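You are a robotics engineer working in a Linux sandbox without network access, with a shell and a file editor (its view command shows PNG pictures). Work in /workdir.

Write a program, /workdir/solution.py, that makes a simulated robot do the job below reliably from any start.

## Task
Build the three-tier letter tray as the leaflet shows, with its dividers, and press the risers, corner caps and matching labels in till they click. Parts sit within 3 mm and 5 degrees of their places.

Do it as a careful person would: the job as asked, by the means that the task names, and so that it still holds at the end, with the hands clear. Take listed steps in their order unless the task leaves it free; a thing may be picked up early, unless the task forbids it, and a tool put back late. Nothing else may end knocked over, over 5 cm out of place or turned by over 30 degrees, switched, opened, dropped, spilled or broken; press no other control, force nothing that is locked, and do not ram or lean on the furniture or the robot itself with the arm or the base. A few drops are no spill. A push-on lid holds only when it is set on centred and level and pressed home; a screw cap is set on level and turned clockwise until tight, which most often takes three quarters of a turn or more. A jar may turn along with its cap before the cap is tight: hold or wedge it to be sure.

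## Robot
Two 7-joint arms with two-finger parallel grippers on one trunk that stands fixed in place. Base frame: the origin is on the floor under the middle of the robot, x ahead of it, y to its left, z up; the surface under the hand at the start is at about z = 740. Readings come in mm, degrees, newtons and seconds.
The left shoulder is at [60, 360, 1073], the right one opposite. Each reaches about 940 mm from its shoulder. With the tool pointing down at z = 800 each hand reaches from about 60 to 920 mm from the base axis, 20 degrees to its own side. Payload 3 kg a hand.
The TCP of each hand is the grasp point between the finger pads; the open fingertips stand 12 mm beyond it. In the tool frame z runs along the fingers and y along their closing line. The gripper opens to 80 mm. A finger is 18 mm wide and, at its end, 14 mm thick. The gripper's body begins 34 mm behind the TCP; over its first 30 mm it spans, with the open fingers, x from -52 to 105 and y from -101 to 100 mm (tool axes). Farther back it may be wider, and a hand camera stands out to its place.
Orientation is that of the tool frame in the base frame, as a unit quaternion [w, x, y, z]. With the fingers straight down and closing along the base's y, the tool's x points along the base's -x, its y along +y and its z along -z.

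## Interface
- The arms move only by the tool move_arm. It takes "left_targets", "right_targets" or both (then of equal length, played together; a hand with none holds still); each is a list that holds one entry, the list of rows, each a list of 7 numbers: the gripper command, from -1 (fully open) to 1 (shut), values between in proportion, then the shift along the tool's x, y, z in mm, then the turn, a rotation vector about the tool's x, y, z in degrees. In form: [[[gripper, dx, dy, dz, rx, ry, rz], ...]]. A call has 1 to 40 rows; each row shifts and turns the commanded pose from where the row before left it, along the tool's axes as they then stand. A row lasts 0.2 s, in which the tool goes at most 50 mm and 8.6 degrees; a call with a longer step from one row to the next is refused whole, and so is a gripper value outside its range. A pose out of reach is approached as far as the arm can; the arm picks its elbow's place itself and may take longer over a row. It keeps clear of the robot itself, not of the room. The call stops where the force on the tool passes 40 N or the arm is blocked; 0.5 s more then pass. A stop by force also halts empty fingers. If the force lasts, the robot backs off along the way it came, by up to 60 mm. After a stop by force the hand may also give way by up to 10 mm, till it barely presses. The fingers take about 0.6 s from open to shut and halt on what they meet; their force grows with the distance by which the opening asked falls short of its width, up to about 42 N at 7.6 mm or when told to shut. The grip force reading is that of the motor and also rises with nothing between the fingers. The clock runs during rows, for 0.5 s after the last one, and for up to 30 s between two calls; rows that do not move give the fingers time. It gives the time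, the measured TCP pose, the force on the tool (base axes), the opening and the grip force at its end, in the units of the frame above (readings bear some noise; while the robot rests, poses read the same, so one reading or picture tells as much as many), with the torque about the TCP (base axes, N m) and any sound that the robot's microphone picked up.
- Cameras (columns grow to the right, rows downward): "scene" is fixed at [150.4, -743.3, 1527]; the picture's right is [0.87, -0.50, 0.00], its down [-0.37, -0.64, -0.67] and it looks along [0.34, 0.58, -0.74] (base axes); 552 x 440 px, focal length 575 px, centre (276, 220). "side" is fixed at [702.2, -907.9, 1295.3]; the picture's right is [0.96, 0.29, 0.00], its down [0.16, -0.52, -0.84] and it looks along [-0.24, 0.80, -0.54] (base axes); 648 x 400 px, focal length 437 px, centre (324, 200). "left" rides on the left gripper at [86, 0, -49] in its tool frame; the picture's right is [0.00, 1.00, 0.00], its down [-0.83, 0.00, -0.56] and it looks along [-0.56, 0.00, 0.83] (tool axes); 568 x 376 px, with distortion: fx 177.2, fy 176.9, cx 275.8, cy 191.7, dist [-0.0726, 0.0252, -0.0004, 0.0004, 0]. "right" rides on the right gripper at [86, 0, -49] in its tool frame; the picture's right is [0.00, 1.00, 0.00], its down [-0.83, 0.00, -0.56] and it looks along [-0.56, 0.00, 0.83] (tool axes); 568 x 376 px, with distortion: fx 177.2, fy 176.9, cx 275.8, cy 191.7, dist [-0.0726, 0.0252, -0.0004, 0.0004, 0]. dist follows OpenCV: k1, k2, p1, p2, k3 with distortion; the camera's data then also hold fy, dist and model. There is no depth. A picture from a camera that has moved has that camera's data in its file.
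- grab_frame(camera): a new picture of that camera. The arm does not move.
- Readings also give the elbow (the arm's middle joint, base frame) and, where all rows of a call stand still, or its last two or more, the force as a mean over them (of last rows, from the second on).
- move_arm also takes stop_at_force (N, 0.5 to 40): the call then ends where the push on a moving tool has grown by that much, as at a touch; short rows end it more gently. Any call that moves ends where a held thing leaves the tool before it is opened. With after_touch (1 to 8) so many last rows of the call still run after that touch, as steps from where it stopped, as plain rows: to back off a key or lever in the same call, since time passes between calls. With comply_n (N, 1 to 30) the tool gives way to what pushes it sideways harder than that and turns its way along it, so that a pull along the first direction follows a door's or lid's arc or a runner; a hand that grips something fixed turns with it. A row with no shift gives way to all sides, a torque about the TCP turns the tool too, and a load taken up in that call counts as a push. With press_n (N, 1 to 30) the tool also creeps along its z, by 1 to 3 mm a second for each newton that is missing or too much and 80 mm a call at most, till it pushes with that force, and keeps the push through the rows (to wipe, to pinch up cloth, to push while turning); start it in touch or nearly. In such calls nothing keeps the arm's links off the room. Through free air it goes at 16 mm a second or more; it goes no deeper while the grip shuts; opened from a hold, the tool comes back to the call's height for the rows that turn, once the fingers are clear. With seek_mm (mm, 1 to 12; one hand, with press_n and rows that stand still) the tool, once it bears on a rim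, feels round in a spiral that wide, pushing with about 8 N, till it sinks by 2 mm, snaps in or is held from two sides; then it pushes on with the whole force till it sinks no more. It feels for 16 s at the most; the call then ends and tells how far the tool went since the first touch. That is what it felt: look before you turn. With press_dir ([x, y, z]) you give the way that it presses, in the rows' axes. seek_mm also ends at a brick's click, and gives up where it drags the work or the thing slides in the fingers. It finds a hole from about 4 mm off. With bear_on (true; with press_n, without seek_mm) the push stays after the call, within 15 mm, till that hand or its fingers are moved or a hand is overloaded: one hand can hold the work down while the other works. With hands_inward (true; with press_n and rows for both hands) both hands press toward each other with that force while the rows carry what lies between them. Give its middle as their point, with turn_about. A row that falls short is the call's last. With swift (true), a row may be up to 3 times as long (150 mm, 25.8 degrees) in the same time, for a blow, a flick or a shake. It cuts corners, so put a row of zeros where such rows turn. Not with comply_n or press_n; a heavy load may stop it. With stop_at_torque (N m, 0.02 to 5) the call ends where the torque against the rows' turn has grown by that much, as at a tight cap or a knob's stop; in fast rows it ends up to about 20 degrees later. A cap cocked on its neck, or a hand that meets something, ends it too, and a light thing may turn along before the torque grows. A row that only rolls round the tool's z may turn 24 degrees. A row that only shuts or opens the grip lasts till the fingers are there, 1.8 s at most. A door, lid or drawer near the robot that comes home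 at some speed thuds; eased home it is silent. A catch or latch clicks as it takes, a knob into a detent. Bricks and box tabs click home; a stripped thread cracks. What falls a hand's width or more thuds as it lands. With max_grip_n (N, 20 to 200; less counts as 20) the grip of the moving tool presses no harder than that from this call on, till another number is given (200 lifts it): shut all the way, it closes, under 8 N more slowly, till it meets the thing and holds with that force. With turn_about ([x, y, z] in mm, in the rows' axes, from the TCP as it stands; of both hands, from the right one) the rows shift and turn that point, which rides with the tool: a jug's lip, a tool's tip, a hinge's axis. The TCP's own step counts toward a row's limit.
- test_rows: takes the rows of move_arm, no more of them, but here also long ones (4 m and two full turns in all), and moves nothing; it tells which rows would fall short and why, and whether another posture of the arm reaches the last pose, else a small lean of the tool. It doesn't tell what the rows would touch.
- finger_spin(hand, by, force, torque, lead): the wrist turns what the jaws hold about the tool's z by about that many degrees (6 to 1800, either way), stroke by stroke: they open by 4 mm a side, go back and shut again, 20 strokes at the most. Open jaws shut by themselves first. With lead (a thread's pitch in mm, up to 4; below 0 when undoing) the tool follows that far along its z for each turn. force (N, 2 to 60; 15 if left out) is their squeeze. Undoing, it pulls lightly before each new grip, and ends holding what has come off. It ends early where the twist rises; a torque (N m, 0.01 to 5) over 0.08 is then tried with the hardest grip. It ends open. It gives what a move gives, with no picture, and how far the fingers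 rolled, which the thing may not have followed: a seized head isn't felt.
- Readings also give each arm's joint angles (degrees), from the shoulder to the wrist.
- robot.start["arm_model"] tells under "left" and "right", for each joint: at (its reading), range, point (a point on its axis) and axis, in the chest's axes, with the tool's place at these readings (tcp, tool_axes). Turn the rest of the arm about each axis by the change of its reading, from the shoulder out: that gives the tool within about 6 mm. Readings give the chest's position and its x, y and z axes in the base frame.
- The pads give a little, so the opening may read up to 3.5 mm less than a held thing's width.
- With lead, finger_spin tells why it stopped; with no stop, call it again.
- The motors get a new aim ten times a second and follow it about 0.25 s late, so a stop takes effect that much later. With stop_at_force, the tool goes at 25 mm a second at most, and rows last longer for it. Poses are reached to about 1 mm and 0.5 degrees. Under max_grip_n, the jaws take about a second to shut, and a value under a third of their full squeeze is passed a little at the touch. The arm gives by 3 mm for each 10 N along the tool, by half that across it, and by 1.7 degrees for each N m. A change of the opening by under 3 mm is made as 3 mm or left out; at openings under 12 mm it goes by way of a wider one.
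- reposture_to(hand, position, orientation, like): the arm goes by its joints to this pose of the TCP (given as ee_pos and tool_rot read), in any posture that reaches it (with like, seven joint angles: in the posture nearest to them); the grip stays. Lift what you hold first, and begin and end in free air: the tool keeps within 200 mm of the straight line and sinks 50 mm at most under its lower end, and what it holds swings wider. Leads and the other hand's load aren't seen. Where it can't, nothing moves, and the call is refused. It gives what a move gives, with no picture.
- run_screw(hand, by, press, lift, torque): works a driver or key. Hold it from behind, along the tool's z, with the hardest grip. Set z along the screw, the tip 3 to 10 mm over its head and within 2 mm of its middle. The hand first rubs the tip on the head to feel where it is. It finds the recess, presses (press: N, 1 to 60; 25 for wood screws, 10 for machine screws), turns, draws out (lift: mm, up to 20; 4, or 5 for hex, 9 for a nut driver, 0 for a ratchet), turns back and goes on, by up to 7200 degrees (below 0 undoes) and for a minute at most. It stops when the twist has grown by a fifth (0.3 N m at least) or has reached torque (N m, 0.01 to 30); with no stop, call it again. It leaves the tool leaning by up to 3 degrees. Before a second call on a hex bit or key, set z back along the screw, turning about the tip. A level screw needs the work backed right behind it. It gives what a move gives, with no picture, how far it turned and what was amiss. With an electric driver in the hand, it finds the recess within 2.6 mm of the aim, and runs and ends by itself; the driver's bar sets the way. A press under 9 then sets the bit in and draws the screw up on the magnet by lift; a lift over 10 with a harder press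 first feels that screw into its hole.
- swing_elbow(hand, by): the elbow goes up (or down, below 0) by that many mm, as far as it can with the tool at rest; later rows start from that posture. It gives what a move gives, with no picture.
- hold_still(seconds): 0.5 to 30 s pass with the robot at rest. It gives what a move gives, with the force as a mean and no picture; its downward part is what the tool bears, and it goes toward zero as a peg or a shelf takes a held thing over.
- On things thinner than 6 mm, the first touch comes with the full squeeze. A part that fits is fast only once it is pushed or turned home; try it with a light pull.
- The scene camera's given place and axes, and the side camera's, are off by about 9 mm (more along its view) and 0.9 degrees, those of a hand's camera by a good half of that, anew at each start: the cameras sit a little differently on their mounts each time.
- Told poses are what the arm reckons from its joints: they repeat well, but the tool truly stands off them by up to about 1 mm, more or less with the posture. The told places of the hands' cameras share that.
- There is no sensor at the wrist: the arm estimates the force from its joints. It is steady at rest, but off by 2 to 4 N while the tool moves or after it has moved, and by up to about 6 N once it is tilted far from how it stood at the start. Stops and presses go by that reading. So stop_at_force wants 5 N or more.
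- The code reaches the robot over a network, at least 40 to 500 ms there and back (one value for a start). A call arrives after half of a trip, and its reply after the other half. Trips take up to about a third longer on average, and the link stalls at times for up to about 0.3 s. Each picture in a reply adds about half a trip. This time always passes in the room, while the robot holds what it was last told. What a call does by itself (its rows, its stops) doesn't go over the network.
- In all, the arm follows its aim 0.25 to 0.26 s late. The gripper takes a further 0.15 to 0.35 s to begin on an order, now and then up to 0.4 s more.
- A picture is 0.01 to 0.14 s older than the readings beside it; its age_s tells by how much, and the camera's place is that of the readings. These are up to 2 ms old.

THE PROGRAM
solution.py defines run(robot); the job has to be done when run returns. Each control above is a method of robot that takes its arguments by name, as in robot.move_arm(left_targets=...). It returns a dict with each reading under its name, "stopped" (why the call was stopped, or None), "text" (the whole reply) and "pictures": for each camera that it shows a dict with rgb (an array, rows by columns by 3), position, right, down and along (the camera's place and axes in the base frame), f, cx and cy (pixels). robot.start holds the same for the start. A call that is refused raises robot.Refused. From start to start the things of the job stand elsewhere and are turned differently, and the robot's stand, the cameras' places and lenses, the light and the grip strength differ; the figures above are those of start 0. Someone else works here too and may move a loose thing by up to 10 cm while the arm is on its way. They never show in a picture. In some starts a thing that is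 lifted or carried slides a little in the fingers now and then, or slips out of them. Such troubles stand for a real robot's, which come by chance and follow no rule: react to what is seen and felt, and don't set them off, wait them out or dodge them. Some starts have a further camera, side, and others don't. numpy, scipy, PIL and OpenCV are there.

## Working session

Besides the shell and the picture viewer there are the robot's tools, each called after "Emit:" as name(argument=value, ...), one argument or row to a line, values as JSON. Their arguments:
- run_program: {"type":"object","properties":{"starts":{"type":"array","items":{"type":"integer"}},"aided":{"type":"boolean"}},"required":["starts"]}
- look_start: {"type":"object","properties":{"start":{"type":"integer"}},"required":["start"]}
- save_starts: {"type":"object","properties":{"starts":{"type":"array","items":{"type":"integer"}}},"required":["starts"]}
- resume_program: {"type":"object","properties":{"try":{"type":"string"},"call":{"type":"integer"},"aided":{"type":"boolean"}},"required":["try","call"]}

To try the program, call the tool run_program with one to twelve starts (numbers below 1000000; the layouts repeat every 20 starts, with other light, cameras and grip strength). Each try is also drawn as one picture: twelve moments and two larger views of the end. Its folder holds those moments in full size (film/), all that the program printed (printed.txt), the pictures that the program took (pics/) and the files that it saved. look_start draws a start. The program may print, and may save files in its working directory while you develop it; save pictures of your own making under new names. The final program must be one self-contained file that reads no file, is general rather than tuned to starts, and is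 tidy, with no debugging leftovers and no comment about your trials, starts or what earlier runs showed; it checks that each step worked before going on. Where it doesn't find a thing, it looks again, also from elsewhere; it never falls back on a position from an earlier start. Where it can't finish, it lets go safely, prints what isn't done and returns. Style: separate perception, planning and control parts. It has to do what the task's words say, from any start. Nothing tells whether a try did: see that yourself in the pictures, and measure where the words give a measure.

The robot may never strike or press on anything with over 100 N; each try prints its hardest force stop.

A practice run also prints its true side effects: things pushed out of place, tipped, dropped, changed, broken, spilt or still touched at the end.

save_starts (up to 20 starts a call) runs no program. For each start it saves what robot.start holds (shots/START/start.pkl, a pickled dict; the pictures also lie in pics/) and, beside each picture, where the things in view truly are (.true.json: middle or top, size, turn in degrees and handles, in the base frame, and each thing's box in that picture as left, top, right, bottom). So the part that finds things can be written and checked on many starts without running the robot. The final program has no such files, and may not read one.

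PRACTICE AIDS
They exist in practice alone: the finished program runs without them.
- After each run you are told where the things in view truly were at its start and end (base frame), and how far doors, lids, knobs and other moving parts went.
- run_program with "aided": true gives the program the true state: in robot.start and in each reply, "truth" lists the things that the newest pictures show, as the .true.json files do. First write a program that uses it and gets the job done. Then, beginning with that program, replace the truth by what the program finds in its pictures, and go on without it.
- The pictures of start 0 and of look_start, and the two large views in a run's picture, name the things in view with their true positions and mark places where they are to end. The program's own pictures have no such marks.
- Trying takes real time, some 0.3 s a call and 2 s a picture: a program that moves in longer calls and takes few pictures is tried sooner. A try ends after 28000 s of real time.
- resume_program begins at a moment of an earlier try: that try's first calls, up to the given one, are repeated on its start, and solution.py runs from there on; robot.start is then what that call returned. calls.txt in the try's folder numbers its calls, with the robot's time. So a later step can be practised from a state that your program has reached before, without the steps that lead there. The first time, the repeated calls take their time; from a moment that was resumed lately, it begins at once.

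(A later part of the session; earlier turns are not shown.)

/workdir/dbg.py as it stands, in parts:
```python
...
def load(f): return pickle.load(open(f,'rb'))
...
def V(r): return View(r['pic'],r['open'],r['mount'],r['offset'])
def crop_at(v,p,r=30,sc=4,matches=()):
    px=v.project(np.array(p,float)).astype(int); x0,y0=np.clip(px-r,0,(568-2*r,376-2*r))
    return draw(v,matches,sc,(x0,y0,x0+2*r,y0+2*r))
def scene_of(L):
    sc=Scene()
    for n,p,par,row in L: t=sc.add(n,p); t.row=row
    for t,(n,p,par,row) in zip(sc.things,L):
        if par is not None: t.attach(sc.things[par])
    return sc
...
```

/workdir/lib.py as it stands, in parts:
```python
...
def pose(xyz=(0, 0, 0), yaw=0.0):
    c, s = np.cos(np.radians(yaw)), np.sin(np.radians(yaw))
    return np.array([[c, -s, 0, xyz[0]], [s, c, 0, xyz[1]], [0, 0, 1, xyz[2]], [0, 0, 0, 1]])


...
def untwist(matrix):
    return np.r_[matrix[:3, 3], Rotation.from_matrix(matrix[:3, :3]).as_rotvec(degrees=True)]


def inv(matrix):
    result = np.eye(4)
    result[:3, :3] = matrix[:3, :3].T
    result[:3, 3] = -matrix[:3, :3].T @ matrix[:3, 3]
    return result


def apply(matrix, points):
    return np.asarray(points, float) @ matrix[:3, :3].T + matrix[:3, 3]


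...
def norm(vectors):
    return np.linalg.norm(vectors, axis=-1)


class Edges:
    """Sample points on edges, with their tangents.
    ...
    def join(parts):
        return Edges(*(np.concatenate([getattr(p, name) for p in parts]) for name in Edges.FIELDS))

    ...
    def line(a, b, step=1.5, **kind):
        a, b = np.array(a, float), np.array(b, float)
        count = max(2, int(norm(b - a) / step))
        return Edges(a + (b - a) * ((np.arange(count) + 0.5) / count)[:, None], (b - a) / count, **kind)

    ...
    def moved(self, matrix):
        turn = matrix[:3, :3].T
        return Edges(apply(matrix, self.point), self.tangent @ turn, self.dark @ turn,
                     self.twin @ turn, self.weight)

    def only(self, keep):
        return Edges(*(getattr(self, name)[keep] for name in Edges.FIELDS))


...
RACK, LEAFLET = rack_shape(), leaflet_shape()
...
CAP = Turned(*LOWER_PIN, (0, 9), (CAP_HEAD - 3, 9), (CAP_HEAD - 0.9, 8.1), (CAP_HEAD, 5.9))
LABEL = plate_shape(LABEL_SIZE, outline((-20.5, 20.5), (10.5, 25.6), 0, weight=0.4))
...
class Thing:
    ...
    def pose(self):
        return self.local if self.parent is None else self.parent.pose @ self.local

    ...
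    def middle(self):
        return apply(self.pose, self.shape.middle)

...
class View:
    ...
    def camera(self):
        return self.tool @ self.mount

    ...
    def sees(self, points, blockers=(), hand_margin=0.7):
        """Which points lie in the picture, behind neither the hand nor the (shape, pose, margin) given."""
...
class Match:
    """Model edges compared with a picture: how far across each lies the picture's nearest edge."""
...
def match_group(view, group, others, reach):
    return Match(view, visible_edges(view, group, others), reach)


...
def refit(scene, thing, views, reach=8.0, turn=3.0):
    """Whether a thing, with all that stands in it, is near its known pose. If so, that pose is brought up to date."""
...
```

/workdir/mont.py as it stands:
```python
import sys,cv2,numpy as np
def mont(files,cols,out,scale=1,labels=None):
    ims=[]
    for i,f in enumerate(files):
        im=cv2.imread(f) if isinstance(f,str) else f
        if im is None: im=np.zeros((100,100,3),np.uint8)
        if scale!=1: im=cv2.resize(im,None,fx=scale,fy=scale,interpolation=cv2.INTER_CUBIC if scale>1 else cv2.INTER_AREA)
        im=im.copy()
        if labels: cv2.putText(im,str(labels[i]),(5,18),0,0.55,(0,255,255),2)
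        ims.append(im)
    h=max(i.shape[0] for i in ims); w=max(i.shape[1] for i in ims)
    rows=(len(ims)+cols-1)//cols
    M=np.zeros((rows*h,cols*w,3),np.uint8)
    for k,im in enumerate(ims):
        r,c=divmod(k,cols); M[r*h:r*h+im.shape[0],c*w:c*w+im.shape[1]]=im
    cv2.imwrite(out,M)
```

View /workdir/runs/021_start1/film.png

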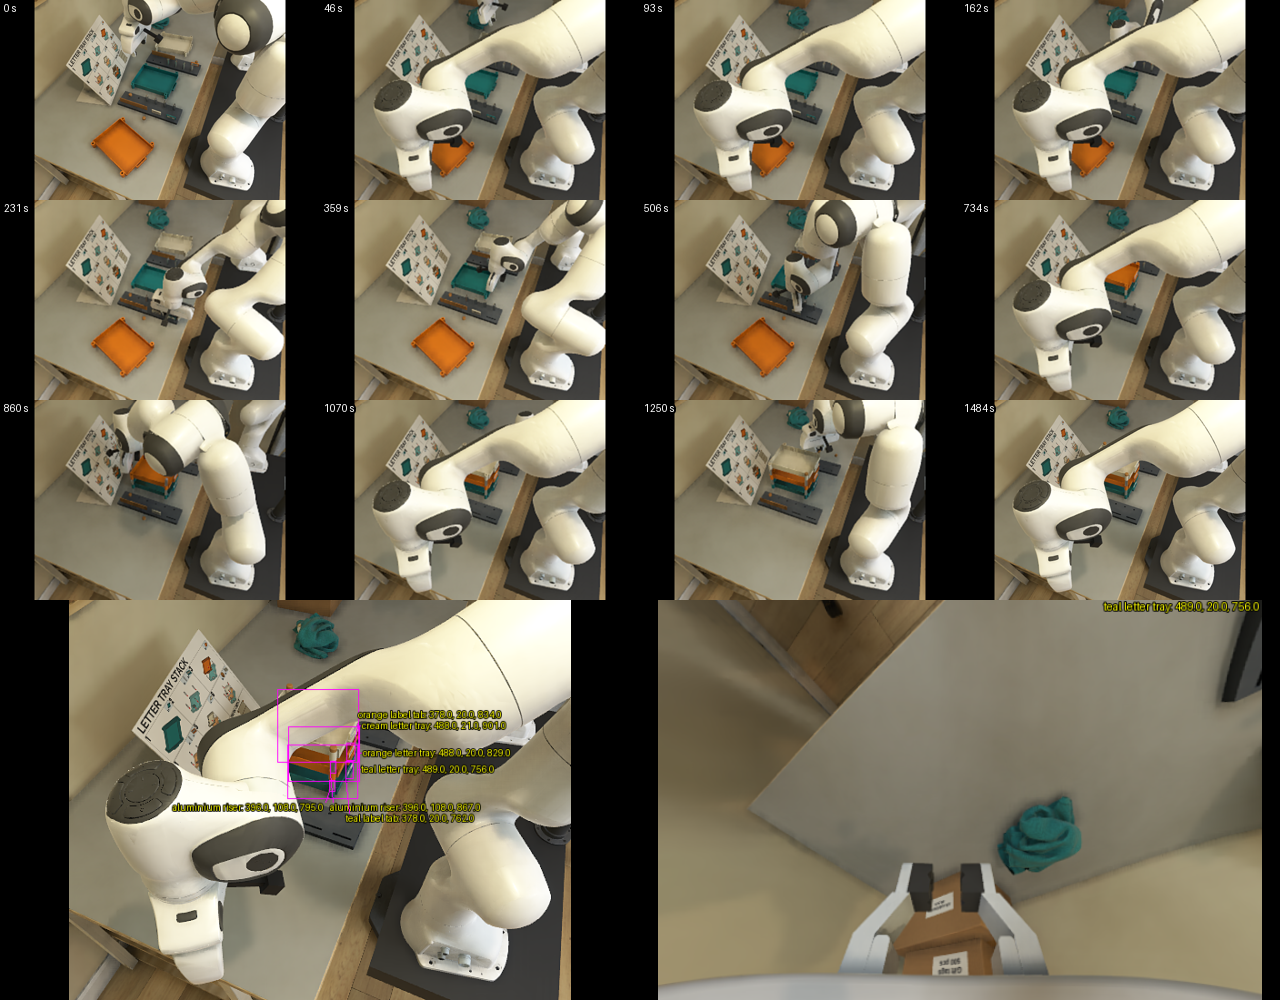

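```bash
cd /workdir && awk -F'[][]' '$2>=272 && $2<=467' runs/021_start6/log.txt | cut -c1-130 | grep -v press | head -48; awk -F'[][]' '$2>=92 && $2<=203' runs/021_start1/log.txt | cut -c1-130 | grep -v press | tail -26
```

```text
[272] PICK orange label [ 322. -186.  746.] right hd 90 lean 0 w 47.0 cost 6.7  cpu 96
[274]   refit rack [ 0.1  -0.59  0.    0.    0.   -0.11] 0.88 784
[279]   closed 47.0 [ 0.18 -0.06 -0.7 ]
[282]   held orange label [-1.04  0.34  1.69 -0.02 -0.32 -0.29] 0.81 180 True
[282]   refit orange tray [-0.58  0.12  0.    0.    0.   -0.14] 0.90 397
[290]   touch [0.21 0.11 9.01] -> [ 0.5  -0.1   6.61] lean 0 True
[295]   held orange label [ 0.03 -0.09  0.04  0.08  0.52 -0.24] 0.85 191 True
[295]   refit orange tray [ 0.1   0.11  0.    0.    0.   -0.04] 0.86 389
[306]   touch [0.04 0.34 8.58] -> [-0.03  0.94  6.78] lean 0 True
[311]   held orange label [-0.25  0.22  0.07 -0.2  -0.02 -0.27] 0.84 190 True
[311]   refit orange tray [0.11 0.04 0.   0.   0.   0.  ] 0.83 372
[318]   touch [ 0.34 -0.09  8.8 ] -> [0.34 0.   6.6 ] lean 0 True
[323]   held orange label [ 0.09 -0.3  -0.2   0.06  0.2   0.05] 0.85 190 True
[323]   refit orange tray [ 0.24 -0.02  0.    0.    0.   -0.  ] 0.90 401
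[331]   touch [-0.87 -0.02  9.92] -> [-0.97 -0.02  6.82] lean 0 True
[336]   held orange label [ 0.39  0.13 -0.1  -0.19  0.13 -0.1 ] 0.84 189 True
[336]   refit orange tray [-0.11 -0.05  0.    0.    0.   -0.08] 0.89 399
[347]   touch [-0.23  0.1   9.22] -> [-0.03  0.19  7.02] lean 1 True
[352]   held orange label [-0.1  -0.26  0.1   0.08 -0.11  0.05] 0.83 185 True
[352]   refit orange tray [-0.13 -0.01  0.    0.    0.   -0.08] 0.90 403
[363]   touch [ 0.1  -0.47  9.41] -> [ 0.42 -0.18  6.61] lean 0 True
[368]   held orange label [-0.03  0.18  0.34 -0.1   0.13 -0.21] 0.84 189 True
[368]   refit orange tray [ 0.27  0.29  0.    0.    0.   -0.01] 0.84 371
[374]   touch [1.2  0.02 9.88] -> [0.9  0.03 6.18] lean 0 True
[379]   held orange label [ 0.07 -0.05 -0.44 -0.07 -0.09  0.06] 0.80 180 True
[379]   refit orange tray [-0.52 -0.43  0.    0.    0.    0.  ] 0.90 401
[390]   touch [-1.89  0.15  8.92] -> [-1.77  0.75  6.72] lean 1 True
[395]   held orange label [ 0.    0.33  0.35 -0.09  0.07 -0.2 ] 0.77 172 True
[395]   refit orange tray [ 0.11  0.43  0.    0.    0.   -0.03] 0.86 377
[406]   touch [-0.21  0.06  8.47] -> [-0.09  0.66  6.37] lean 1 True
[411]   held orange label [-0.11 -0.06 -0.3   0.04 -0.2   0.01] 0.79 177 True
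[411]   refit orange tray [ 0.32  0.19  0.    0.    0.   -0.01] 0.88 391
[417]   touch [-0.65 -0.84  9.28] -> [-0.66 -1.04  6.88] lean 1 True
[422]   held orange label [ 0.26 -0.2  -0.42  0.12 -0.79  0.09] 0.83 185 True
[422]   refit orange tray [ 0.04 -0.43  0.    0.    0.   -0.05] 0.89 392
[428]   touch [ 1.05 -0.81  9.09] -> [ 1.41 -0.92  6.79] lean 0 True
[433]   held orange label [0.57 0.11 0.12 0.14 1.14 0.07] 0.86 193 True
[433]   refit orange tray [0.24 0.27 0.   0.   0.   0.04] 0.83 361
[444]   touch [-0.42  0.37  8.78] -> [-0.51  0.67  6.58] lean 1 True
[449]   held orange label [ 0.32 -0.07 -0.2  -0.09  1.03  0.23] 0.77 172 True
[449]   refit orange tray [-0.06 -0.    0.    0.    0.   -0.14] 0.81 362
[460]   touch [1.4  0.32 8.58] -> [1.9  0.3  6.38] lean 2 True
[461]   # ['heard: snap']
[465]   refit orange tray [-0.01  0.04  0.    0.    0.   -0.31] 0.75 445
[465] DONE orange label
[94]   refit rack [0.78 1.99 0.   0.   0.   0.23] 0.67 1000
[103]   closed 47.1 [-0.09  0.06 -0.6 ]
[106]   held teal label [-1.2   0.37  0.39 -0.27 -0.22 -0.22] 0.92 204 True
[106]   refit teal tray [1.55 0.87 0.   0.   0.   0.05] 0.79 282
[112]   touch [ 0.06 -0.21  9.3 ] -> [0.26 0.15 7.5 ] lean 1 True
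[117]   held teal label [-0.39 -0.1   0.5   0.13 -1.26  0.28] 0.79 176 True
[117]   refit teal tray [ 0.28 -0.01  0.    0.    0.   -0.03] 0.78 284
[123]   touch [ 0.03 -0.01  9.87] -> [0.03 0.19 6.87] lean 2 True
[128]   held teal label [-0.3  -0.26  0.02  0.13 -1.07  0.32] 0.80 178 True
[128]   refit teal tray [0.07 0.05 0.   0.   0.   0.03] 0.74 268
[136]   touch [0.66 0.28 9.52] -> [0.56 0.62 6.82] lean 3 True
[141]   held teal label [-0.08  0.39 -0.16 -0.07 -0.25 -0.09] 0.79 177 True
[141]   refit teal tray [-0.2  -0.51  0.    0.    0.   -0.1 ] 0.79 289
[152]   touch [-0.94  0.32  8.77] -> [-0.68  0.68  6.77] lean 3 True
[157]   held teal label [-0.25 -0.09 -0.25  0.08 -0.07  0.08] 0.81 180 True
[157]   refit teal tray [-0.19  0.61  0.    0.    0.    0.1 ] 0.82 301
[168]   touch [0.3  1.38 8.61] -> [0.3  1.48 7.11] lean 3 True
[173]   held teal label [ 0.06 -0.05  0.56  0.1  -0.38  0.05] 0.81 179 True
[173]   refit teal tray [ 0.17 -0.32  0.    0.    0.   -0.02] 0.79 290
[180]   touch [ 0.09 -0.7   8.45] -> [ 0.69 -0.5   6.45] lean 3 True
[185]   held teal label [ 0.24 -0.12 -0.46  0.12  0.35  0.05] 0.80 177 True
[185]   refit teal tray [ 0.13 -0.02  0.    0.    0.    0.04] 0.82 299
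[196]   touch [1.37 0.16 8.43] -> [ 1.83 -0.04  5.93] lean 3 True
[197]   # ['heard: snap']
[201]   refit teal tray [-0.12 -0.2   0.    0.    0.   -0.05] 0.66 321
[201] DONE teal label
```

```bash
cd /workdir && awk -F'[][]' '$2>=805 || ($2>=30 && $2<=97)' runs/021_start6/log.txt | cut -c1-130 | grep -v "refit\|press" | head -70
```

```text
[42]   cap 0.94 [ 543.76 -214.23  748.  ] tilt 0 yaw 0
[50]   cap 0.9 [563.89 150.41 746.94] tilt 53 yaw -78
[56]   cap 0.89 [453.84 285.23 748.  ] tilt 0 yaw 0
[64]   cap 0.92 [ 634.99 -218.7   746.94] tilt 53 yaw -90
[67] PICK cap [564. 150. 747.] left hd -78 lean 17 w 16.7 cost 9.0  cpu 24
[69]   cap 0.91 [563.33 150.61 746.94] tilt 53 yaw -80
[74]   closed 16.8 [ 0.15 -0.14 -0.58]
[75] SETDOWN cap [578. 310. 747.]
[77]   touch [592.8 313.1 772.8] -> [592.7 312.8 757.9] lean 17 True
[89]   likely [[582.0, 312.0, 759.0], [380.0, 458.0, 759.0], [612.0, 12.0, 759.0]]
[95]   cap 0.91 [582.85 311.3  752.  ] tilt 180 yaw 0
[807] DONE cap
[810] PICK cap [ 635. -219.  747.] right hd 90 lean 17 w 16.7 cost 7.2  cpu 177
[812]   cap 0.91 [ 635.04 -217.39  746.94] tilt 53 yaw -89
[818]   closed 16.8 [-0.37  0.03 -0.62]
[821]   held cap [0. 0. 0. 0. 0. 0.] 0.38 26 False
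[821] TROUBLE the cap is awry in the fingers
[821] SETDOWN cap [ 400. -350.  748.]
[824]   touch [ 401.3 -350.5  780.1] -> [ 402.  -351.5  759.2] lean 36 True
[838]   likely [[402.0, -352.0, 759.0], [626.0, -580.0, 759.0]]
[844]   cap 0.9 [ 400.47 -348.62  746.94] tilt 53 yaw -69
[848] PICK cap [583. 311. 752.] left hd -105 lean 0 w 6.8 cost 5.4 HANDOVER cpu 187
[850]   cap 0.88 [583.13 310.41 752.  ] tilt 180 yaw 0
[856] TROUBLE the fingers missed the cap
[856]   closed 19.0 [-0.23 -0.07 -1.1 ]
[867]   likely [[592.0, 308.0, 759.0]]
[873]   cap 0.87 [588.52 308.99 748.69] tilt 90 yaw -14
[876] PICK cap [ 400. -349.  747.] right hd 111 lean 17 w 16.7 cost 6.6  cpu 193
[878]   cap 0.89 [ 401.71 -348.8   746.94] tilt 53 yaw -74
[883]   closed 16.8 [-0.34 -0.19 -0.63]
[886]   held cap [-0.82 -0.5  -0.47  0.29 -3.6   0.39] 0.98 69 True
[892]   touch [-0.09  0.14  9.93] -> [-0.36  0.3   1.24] lean 40 True
[893]   # ['heard: snap']
[897] DONE cap
[901] PICK cap [589. 309. 749.] left hd -14 lean 0 w 6.8 cost 13.6 HANDOVER cpu 195
[903]   cap 0.89 [594.42 302.61 748.69] tilt 90 yaw 103
[903] TROUBLE the cap is not where it was
[906] PICK cap [594. 303. 749.] left hd -77 lean 12 w 16.7 cost 3.1  cpu 198
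[908]   cap 0.89 [588.69 308.6  748.69] tilt 90 yaw -14
[908] TROUBLE the cap is not where it was
[912] PICK cap [589. 309. 749.] left hd -14 lean 0 w 6.8 cost 13.6 HANDOVER cpu 199
[914]   cap 0.9 [597.3  306.48 748.69] tilt 90 yaw 169
[914] TROUBLE the cap is not where it was
[918] PICK cap [597. 306. 749.] left hd 169 lean 0 w 6.8 cost 14.9 HANDOVER cpu 200
[920]   cap 0.94 [592.01 303.08 748.69] tilt 90 yaw 61
[920] TROUBLE the cap is not where it was
[924] PICK cap [592. 303. 749.] left hd 61 lean 0 w 6.8 cost 7.6 HANDOVER cpu 201
[926]   cap 0.85 [589.1  308.53 748.69] tilt 90 yaw -24
[926] TROUBLE the cap is not where it was
[930] PICK cap [589. 309. 749.] left hd -24 lean 0 w 6.8 cost 13.6 HANDOVER cpu 201
[932]   cap 0.91 [597.31 305.63 748.69] tilt 90 yaw 158
[932] TROUBLE the cap is not where it was
[935] PICK cap [597. 306. 749.] left hd -112 lean 12 w 19.0 cost 4.7  cpu 205
[937]   cap 0.86 [588.72 308.66 748.69] tilt 90 yaw -20
[937] TROUBLE the cap is not where it was
[937] TROUBLE the cap could not be fitted
```

```bash
cd /workdir && cat > t24.py <<'EOF'
from dbg import *
ims=[]
for f in ('runs/021_start6/v0282.pkl','runs/021_start1/v0106.pkl'):
    r=load(f); sc=scene_of(r['scene']); v=V(r); p=min([t for t in sc.things if t.shape is LABEL],key=lambda t:norm(t.middle-v.tool[:3,3]))
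    m=match_group(v,[(LABEL,p.pose)],[],2)
    ims+=[crop_at(v,p.middle,62,5,[m]),crop_at(v,p.middle,62,5)]
    print(untwist(inv(v.tool)@p.pose))
cv2.imwrite('v/a.png',np.vstack([np.hstack(ims[:2]),np.hstack(ims[2:])])[:, :])
EOF
python t24.py
```

```text
[  -0.38   -0.62   29.57 -127.18  127.22   -0.04]
[  0.38  -0.35  29.73 127.08 127.14   0.43]
```

View /workdir/v/a.png

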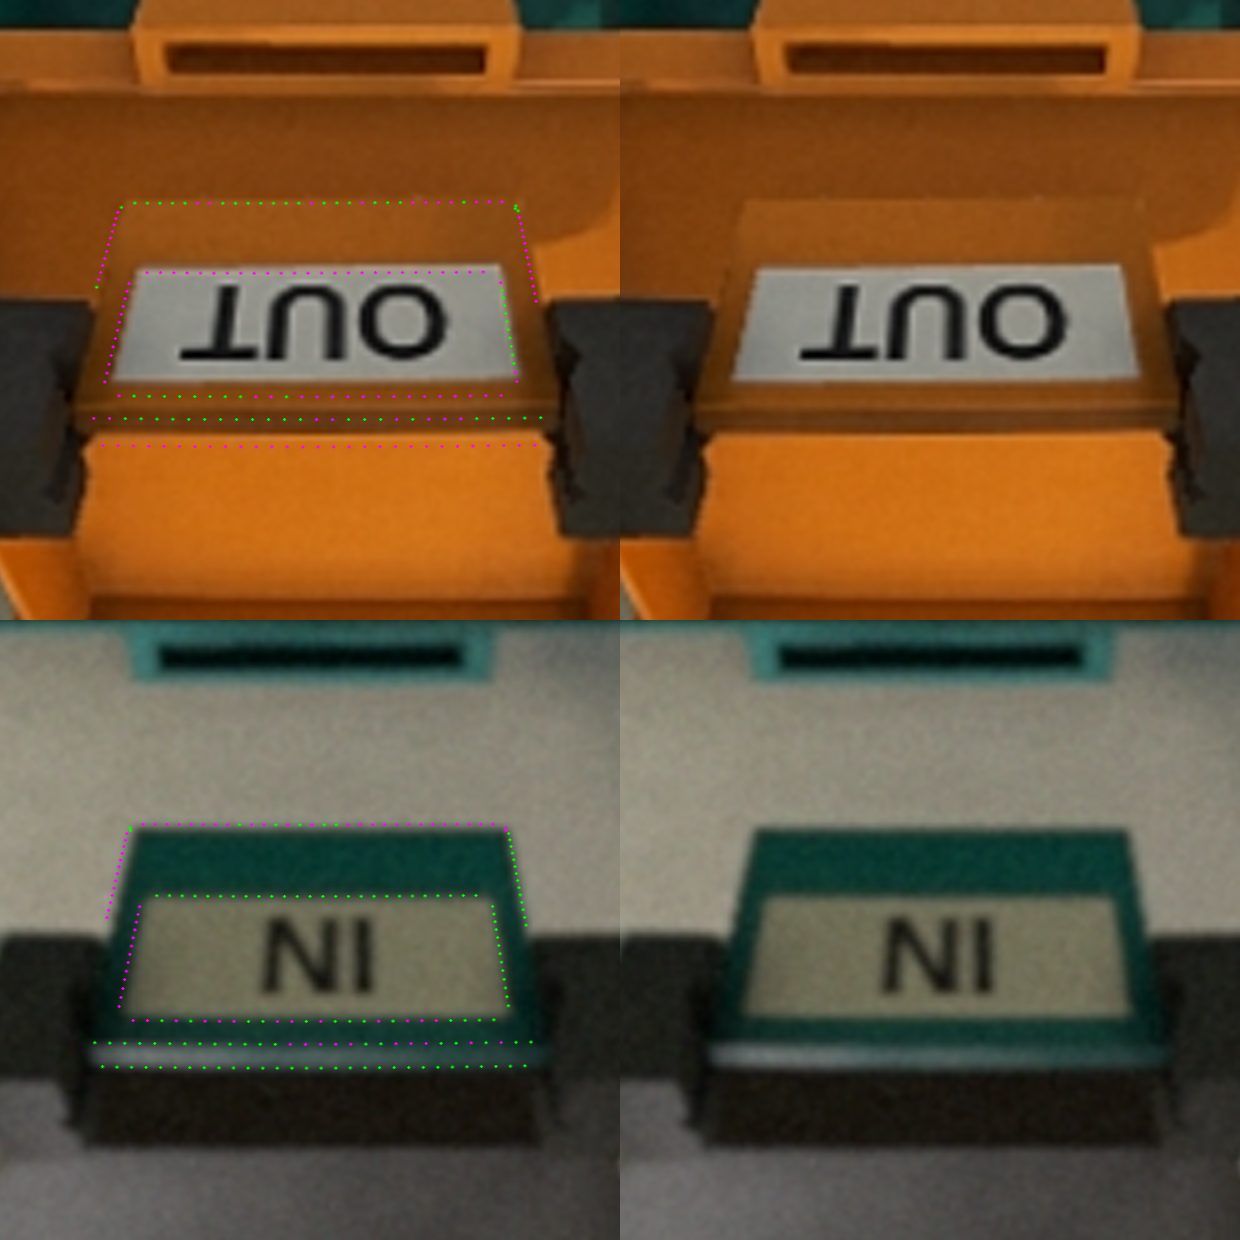

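```bash
cd /workdir && cat > t25.py <<'EOF'
from dbg import *
import glob
# per-edge-group offsets (mm, outward +) for labels standing in racks, seen face-on from close
def groups():
    g={}
    for s in (-1,1):
        y=2.5*s
        g['end',s]=Edges.join([Edges.line((x,y,10),(x,y,27),1.0) for x in (-24,24)])
        g['pside',s]=Edges.join([Edges.line((x,y,12),(x,y,24),1.0) for x in (-20.5,20.5)])
        g['pbot',s]=Edges.line((-19,y,10.5),(19,y,10.5)); g['ptop',s]=Edges.line((-19,y,25.6),(19,y,25.6))
        g['topnear',s]=Edges.line((-22,y,28),(22,y,28)); g['topfar',s]=Edges.line((-22,-y,28),(22,-y,28))
    return g
G=groups()
for f in sorted(glob.glob('runs/021_start*/v*.pkl')):
    r=load(f)
    if 'confirm' not in r['by']: continue
    sc=scene_of(r['scene']); v=V(r)
    c=[t for t in sc.things if t.shape is LABEL and t.parent is not None and t.parent.shape is RACK and norm(t.pose[:2,3]-v.tool[:2,3])<8]
    if not c or r['open']<40: continue
    p=c[0]; refit(sc,p.parent,[v]); s=int(np.sign(apply(inv(p.pose),v.camera[:3,3])[1])); out=[]
    for k in ('end','pside','pbot','ptop','topnear','topfar'):
        e=G[k,s]; w=e.moved(p.pose); keep=v.sees(w.point); m=Match(v,w.only(keep),2.5)
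        ax=p.pose[:3,0] if k in('end','pside') else p.pose[:3,2]
        d=m.offset/(m.slope@ax); ok=m.contrast>8; x=e.point[keep][:,0]
        out.append(k+' '+(f'{np.median(d[ok&(x<0)]):.2f}/{np.median(d[ok&(x>0)]):.2f}' if k in('end','pside') else f'{np.median(d[ok]):.2f}'))
    print(f[9:],p.name,out)
EOF
python t25.py 2>/dev/null
```

```text
start1/v0094.pkl teal label ['end -0.07/-0.15', 'pside 0.14/0.04', 'pbot -0.44', 'ptop -0.82', 'topnear -1.10', 'topfar -0.62']
start6/v0100.pkl teal label ['end 0.01/-0.01', 'pside 0.52/0.06', 'pbot -0.35', 'ptop -1.09', 'topnear -1.02', 'topfar -0.91']
start6/v0274.pkl orange label ['end 0.42/-0.14', 'pside 0.50/-0.22', 'pbot 0.26', 'ptop -1.03', 'topnear -0.24', 'topfar -0.64']
start9/v0080.pkl teal label ['end 0.01/0.32', 'pside 0.35/0.05', 'pbot -0.51', 'ptop -0.97', 'topnear -0.78', 'topfar -0.80']
start9/v0279.pkl orange label ['end 0.31/0.01', 'pside 0.42/-0.29', 'pbot 0.16', 'ptop -0.99', 'topnear -0.20', 'topfar -0.32']
```

```bash
cd /workdir && awk -F'[][]' '$2>=572 && $2<=714' runs/021_start1/log.txt | cut -c1-130 | grep -v "press\|#"; awk -F'[][]' '$2>=658 && $2<=779' runs/021_start6/log.txt | cut -c1-130 | grep -v "press\|#"
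```

```text
[572] PICK cap [ 320. -222.  748.] right hd 90 lean 0 w 16.7 cost 3.4  cpu 159
[574]   cap 0.93 [ 320.79 -222.88  748.  ] tilt 0 yaw 0
[581]   closed 16.8 [ 0.02  0.29 -0.5 ]
[584]   held cap [-2.29  0.37  2.9   0.1   1.67 -0.06] 0.47 38 True
[584]   refit cream tray [-0.82 -2.15  0.    0.    0.   -0.01] 0.79 334
[594]   touch [-0.04  0.01  9.87] -> [-0.16  0.08  5.07] lean 2 True
[599]   held cap [-0.07 -0.11  0.18  0.05 -0.73  0.06] 0.96 77 True
[599]   refit cream tray [ 0.22 -0.18  0.    0.    0.    0.01] 0.77 323
[610]   touch [0.08 0.47 9.29] -> [ 0.51 -0.18  5.01] lean 1 True
[615]   held cap [-0.16 -0.15 -0.08  0.07 -0.33  0.08] 0.92 73 True
[615]   refit cream tray [0.25 0.33 0.   0.   0.   0.05] 0.74 315
[621]   touch [ 0.72  0.2  10.46] -> [ 1.77  0.12 -1.54] lean 1 True
[626]   refit cream tray [-0.18 -0.57  0.    0.    0.    0.16] 0.72 315
[626] DONE cap
[629] PICK cap [445. 278. 748.] left hd -75 lean 0 w 16.7 cost 0.3  cpu 166
[631]   cap 0.91 [445.48 277.23 748.  ] tilt 0 yaw 0
[636]   closed 16.8 [-0.16  0.08 -1.  ]
[639]   held cap [-2.92 -0.09  2.74  0.04  0.89 -0.11] 0.45 37 True
[639]   refit cream tray [-0.33  1.85  0.    0.    0.    0.18] 0.59 281
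[645]   touch [ 0.09 -0.13 10.12] -> [ 0.06 -0.43  5.51] lean 1 True
[650]   held cap [-0.02  0.02  0.2  -0.08 -0.47 -0.08] 0.90 72 True
[650]   refit cream tray [ 0.3   0.28  0.    0.    0.   -0.  ] 0.60 296
[656]   touch [-0.1   0.13  9.19] -> [ 0.05 -0.29  5.29] lean 0 True
[661]   held cap [ 0.02 -0.11  0.16  0.07 -0.23  0.08] 0.90 71 True
[661]   refit cream tray [-0.15 -0.19  0.    0.    0.   -0.04] 0.58 284
[672]   touch [-0.15 -0.24  9.51] -> [ 0.3  -0.16  5.32] lean 0 True
[677]   held cap [-0.02 -0.53 -0.05  0.32  0.09  0.36] 0.82 66 True
[677]   refit cream tray [-0.42 -0.19  0.    0.    0.    0.07] 0.53 262
[688]   touch [-1.02  0.41  9.06] -> [-0.95  0.05  5.36] lean 0 True
[693]   held cap [-0.11  0.38 -0.25 -0.31  0.2  -0.33] 0.85 68 True
[693]   refit cream tray [ 0.52  0.09  0.    0.    0.   -0.09] 0.59 292
[704]   touch [1.01 1.02 8.74] -> [1.   0.88 5.54] lean 1 True
[711]   refit cream tray [-0.37  1.56  0.    0.    0.   -0.24] 0.59 303
[711] DONE cap
[658] PICK cap [ 544. -214.  748.] right hd 90 lean 24 w 16.7 cost 12.8  cpu 161
[660]   cap 0.9 [ 543.57 -213.87  748.  ] tilt 0 yaw 0
[666]   closed 16.8 [-0.32 -0.23 -0.31]
[669]   held cap [-0.83  0.14  2.11  0.02  2.3   0.11] 0.69 64 True
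[669]   refit cream tray [-1.25 -1.86  0.    0.    0.   -0.52] 0.72 289
[680]   touch [ 0.49 -0.26  9.3 ] -> [ 0.73 -0.67  6.68] lean 26 True
[685]   held cap [ 0.31  0.09  0.01 -0.1   0.78 -0.04] 0.92 84 True
[685]   refit cream tray [-0.34 -0.36  0.    0.    0.   -0.08] 0.62 248
[696]   touch [ 0.23 -0.33  8.58] -> [-0.08  0.61  6.38] lean 27 True
[701]   held cap [ 0.12 -0.09 -0.21  0.04  0.75  0.02] 0.87 80 True
[701]   refit cream tray [ 0.21  0.04  0.    0.    0.   -0.09] 0.60 236
[712]   touch [0.27 0.04 8.65] -> [0.36 0.39 6.55] lean 28 True
[717]   held cap [-0.17 -0.07  0.    0.02 -0.38  0.02] 0.98 87 True
[717]   refit cream tray [ 0.   -0.02  0.    0.    0.   -0.05] 0.60 233
[726]   touch [-0.55  0.18  9.1 ] -> [-0.47  0.25  6.7 ] lean 28 True
[731]   held cap [ 0.13 -0.12 -0.03  0.04  0.43  0.03] 0.90 83 True
[731]   refit cream tray [-0.34 -0.22  0.    0.    0.   -0.27] 0.64 255
[742]   touch [-0.59  0.7   8.97] -> [-0.65  1.57  6.48] lean 28 True
[747]   held cap [-0.24  0.07 -0.17 -0.05 -0.2  -0.02] 0.91 81 True
[747]   refit cream tray [0.52 0.5  0.   0.   0.   0.14] 0.72 285
[758]   touch [ 0.49 -0.76  8.75] -> [0.46 0.16 6.85] lean 28 True
[763]   held cap [ 0.2   0.18  0.03 -0.13  0.48 -0.06] 0.87 80 True
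[763]   refit cream tray [ 0.07  0.17  0.    0.    0.   -0.05] 0.69 272
[772]   touch [1.52 0.12 9.14] -> [1.38 0.27 0.14] lean 28 True
[777]   refit cream tray [-1.08 -0.42  0.    0.    0.    0.09] 0.66 269
[777] DONE cap
```

```bash
cd /workdir && cat > t24.py <<'EOF'
from dbg import *
ims=[]
for f in ('runs/021_start6/v0821.pkl','runs/021_start6/v0886.pkl','runs/021_start1/v0639.pkl','runs/021_start6/v0850.pkl'):
    r=load(f); sc=scene_of(r['scene']); v=V(r); p=min([t for t in sc.things if t.shape is CAP],key=lambda t:norm(t.middle-v.tool[:3,3]))
    m=match_group(v,[(CAP,p.pose)],[],2)
    ims+=[np.vstack([crop_at(v,p.middle,32,5,[m]),crop_at(v,p.middle,32,5)])]
cv2.imwrite('v/a.png',np.hstack(ims))
EOF
python t24.py
```

```text
(no output)
```

View /workdir/v/a.png

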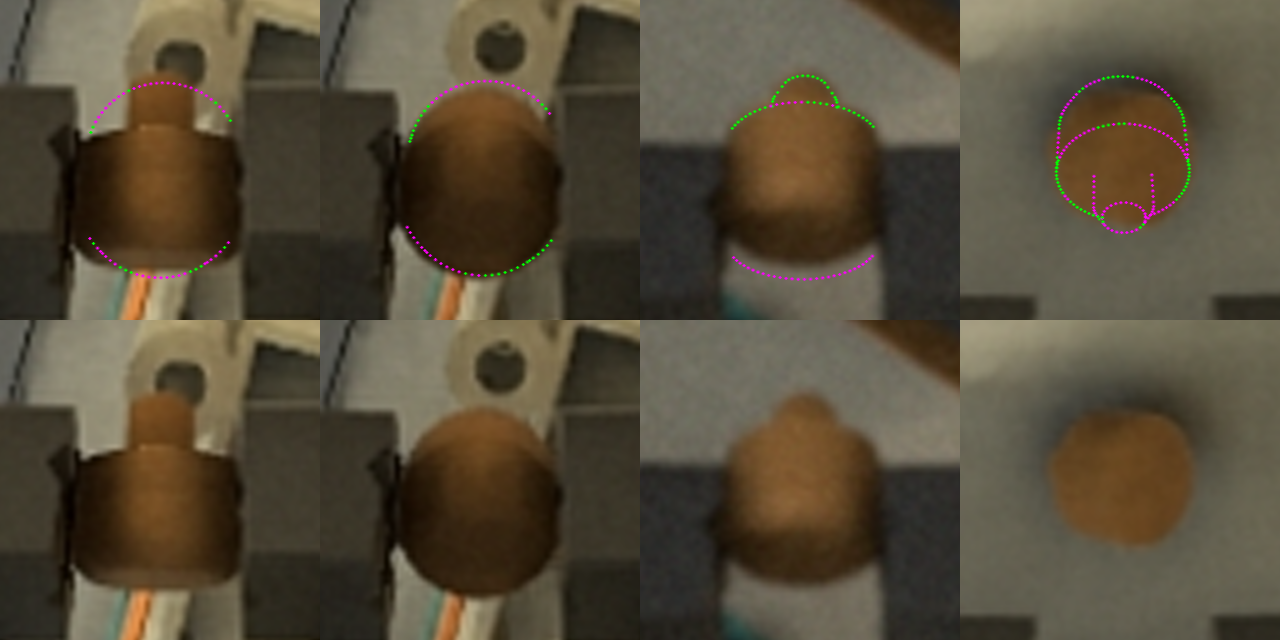

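```bash
cd /workdir && grep -h "closed" runs/021_start1/log.txt | sed -n '1p;18,22p'; python - <<'EOF'
import json,glob
for f in sorted(glob.glob('/workdir/shots/*/pics/*scene*.true.json'))[:20]:
    d=json.load(open(f)); d=d if isinstance(d,list) else d.get('things',d)
    print([ (t.get('centre') or t.get('middle'),t.get('size'),t.get('tilt')) for t in d if 'cap' in t['name']],end=' ')
EOF
cat > t24.py <<'EOF'
from dbg import *
ims=[]
for f,s in (('runs/021_start6/v0821.pkl',12),('runs/021_start6/v0061.pkl',12),('runs/021_start6/v0064.pkl',12),('runs/021_start6/v0812.pkl',12),('runs/021_start6/v0092.pkl',12),('runs/021_start6/v0095.pkl',12)):
    r=load(f); sc=scene_of(r['scene']); v=V(r); p=min([t for t in sc.things if t.shape is CAP],key=lambda t:norm(t.middle[:2]-v.tool[:2,3]))
    c=p.middle if '09' not in f[-8:-5] else np.array([583,311,750.])
    ims+=[crop_at(v,c,26,8)]; print(f[-9:],v.camera[:3,3]-c)
cv2.imwrite('v/a.png',np.vstack([np.hstack(ims[:3]),np.hstack(ims[3:])]))
EOF
python t24.py
```

```text
[68]   closed 6.3 [ 0.25  0.42 -0.4 ]
[733]   closed 16.5 [-0.07 -0.14 -0.94]
[761]   closed 16.8 [ 0.45 -0.22  0.36]
[785]   closed 2.4 [ 0.24  0.06 -0.3 ]
[815]   closed 2.4 [ 0.3  -0.27  0.3 ]
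[([575.0, 123.0, 756.0], [18.0, 18.0, 19.0], 0)] [([445.0, 278.0, 749.0], [18.0, 18.0, 19.0], 0)] [([507.0, 255.0, 749.0], [18.0, 18.0, 19.0], 0)] [([525.0, 173.0, 756.0], [18.0, 18.0, 19.0], 0)] [([484.0, 257.0, 749.0], [18.0, 18.0, 19.0], 0)] [([526.0, 259.0, 749.0], [18.0, 18.0, 19.0], 0)] [([525.0, 123.0, 756.0], [18.0, 18.0, 19.0], 0)] [([522.0, 145.0, 749.0], [18.0, 18.0, 19.0], 0)] [([521.0, 163.0, 756.0], [18.0, 18.0, 19.0], 0)] [([525.0, 173.0, 756.0], [18.0, 18.0, 19.0], 0)] [([525.0, 173.0, 756.0], [18.0, 18.0, 19.0], 0)] [([493.0, 192.0, 749.0], [18.0, 18.0, 19.0], 0)] [([527.0, 215.0, 756.0], [18.0, 18.0, 19.0], 0)] [([552.0, 211.0, 749.0], [18.0, 18.0, 19.0], 0)] [([524.0, 325.0, 749.0], [18.0, 18.0, 19.0], 0)] [([440.0, 257.0, 749.0], [18.0, 18.0, 19.0], 0)] [([454.0, 285.0, 749.0], [18.0, 18.0, 19.0], 0)] [([525.0, 123.0, 756.0], [18.0, 18.0, 19.0], 0)] [([508.0, 322.0, 749.0], [18.0, 18.0, 19.0], 0)] [([524.0, 109.0, 756.0], [18.0, 18.0, 19.0], 0)] v0821.pkl [ 39.86   8.72 100.33]
v0061.pkl [ 51.54 -36.03 102.74]
v0064.pkl [ -3.12 -61.33 105.8 ]
v0812.pkl [  -4.69 -103.54   53.47]
v0092.pkl [ 53.02  34.95 118.95]
v0095.pkl [ -1.83  65.25 119.45]
```

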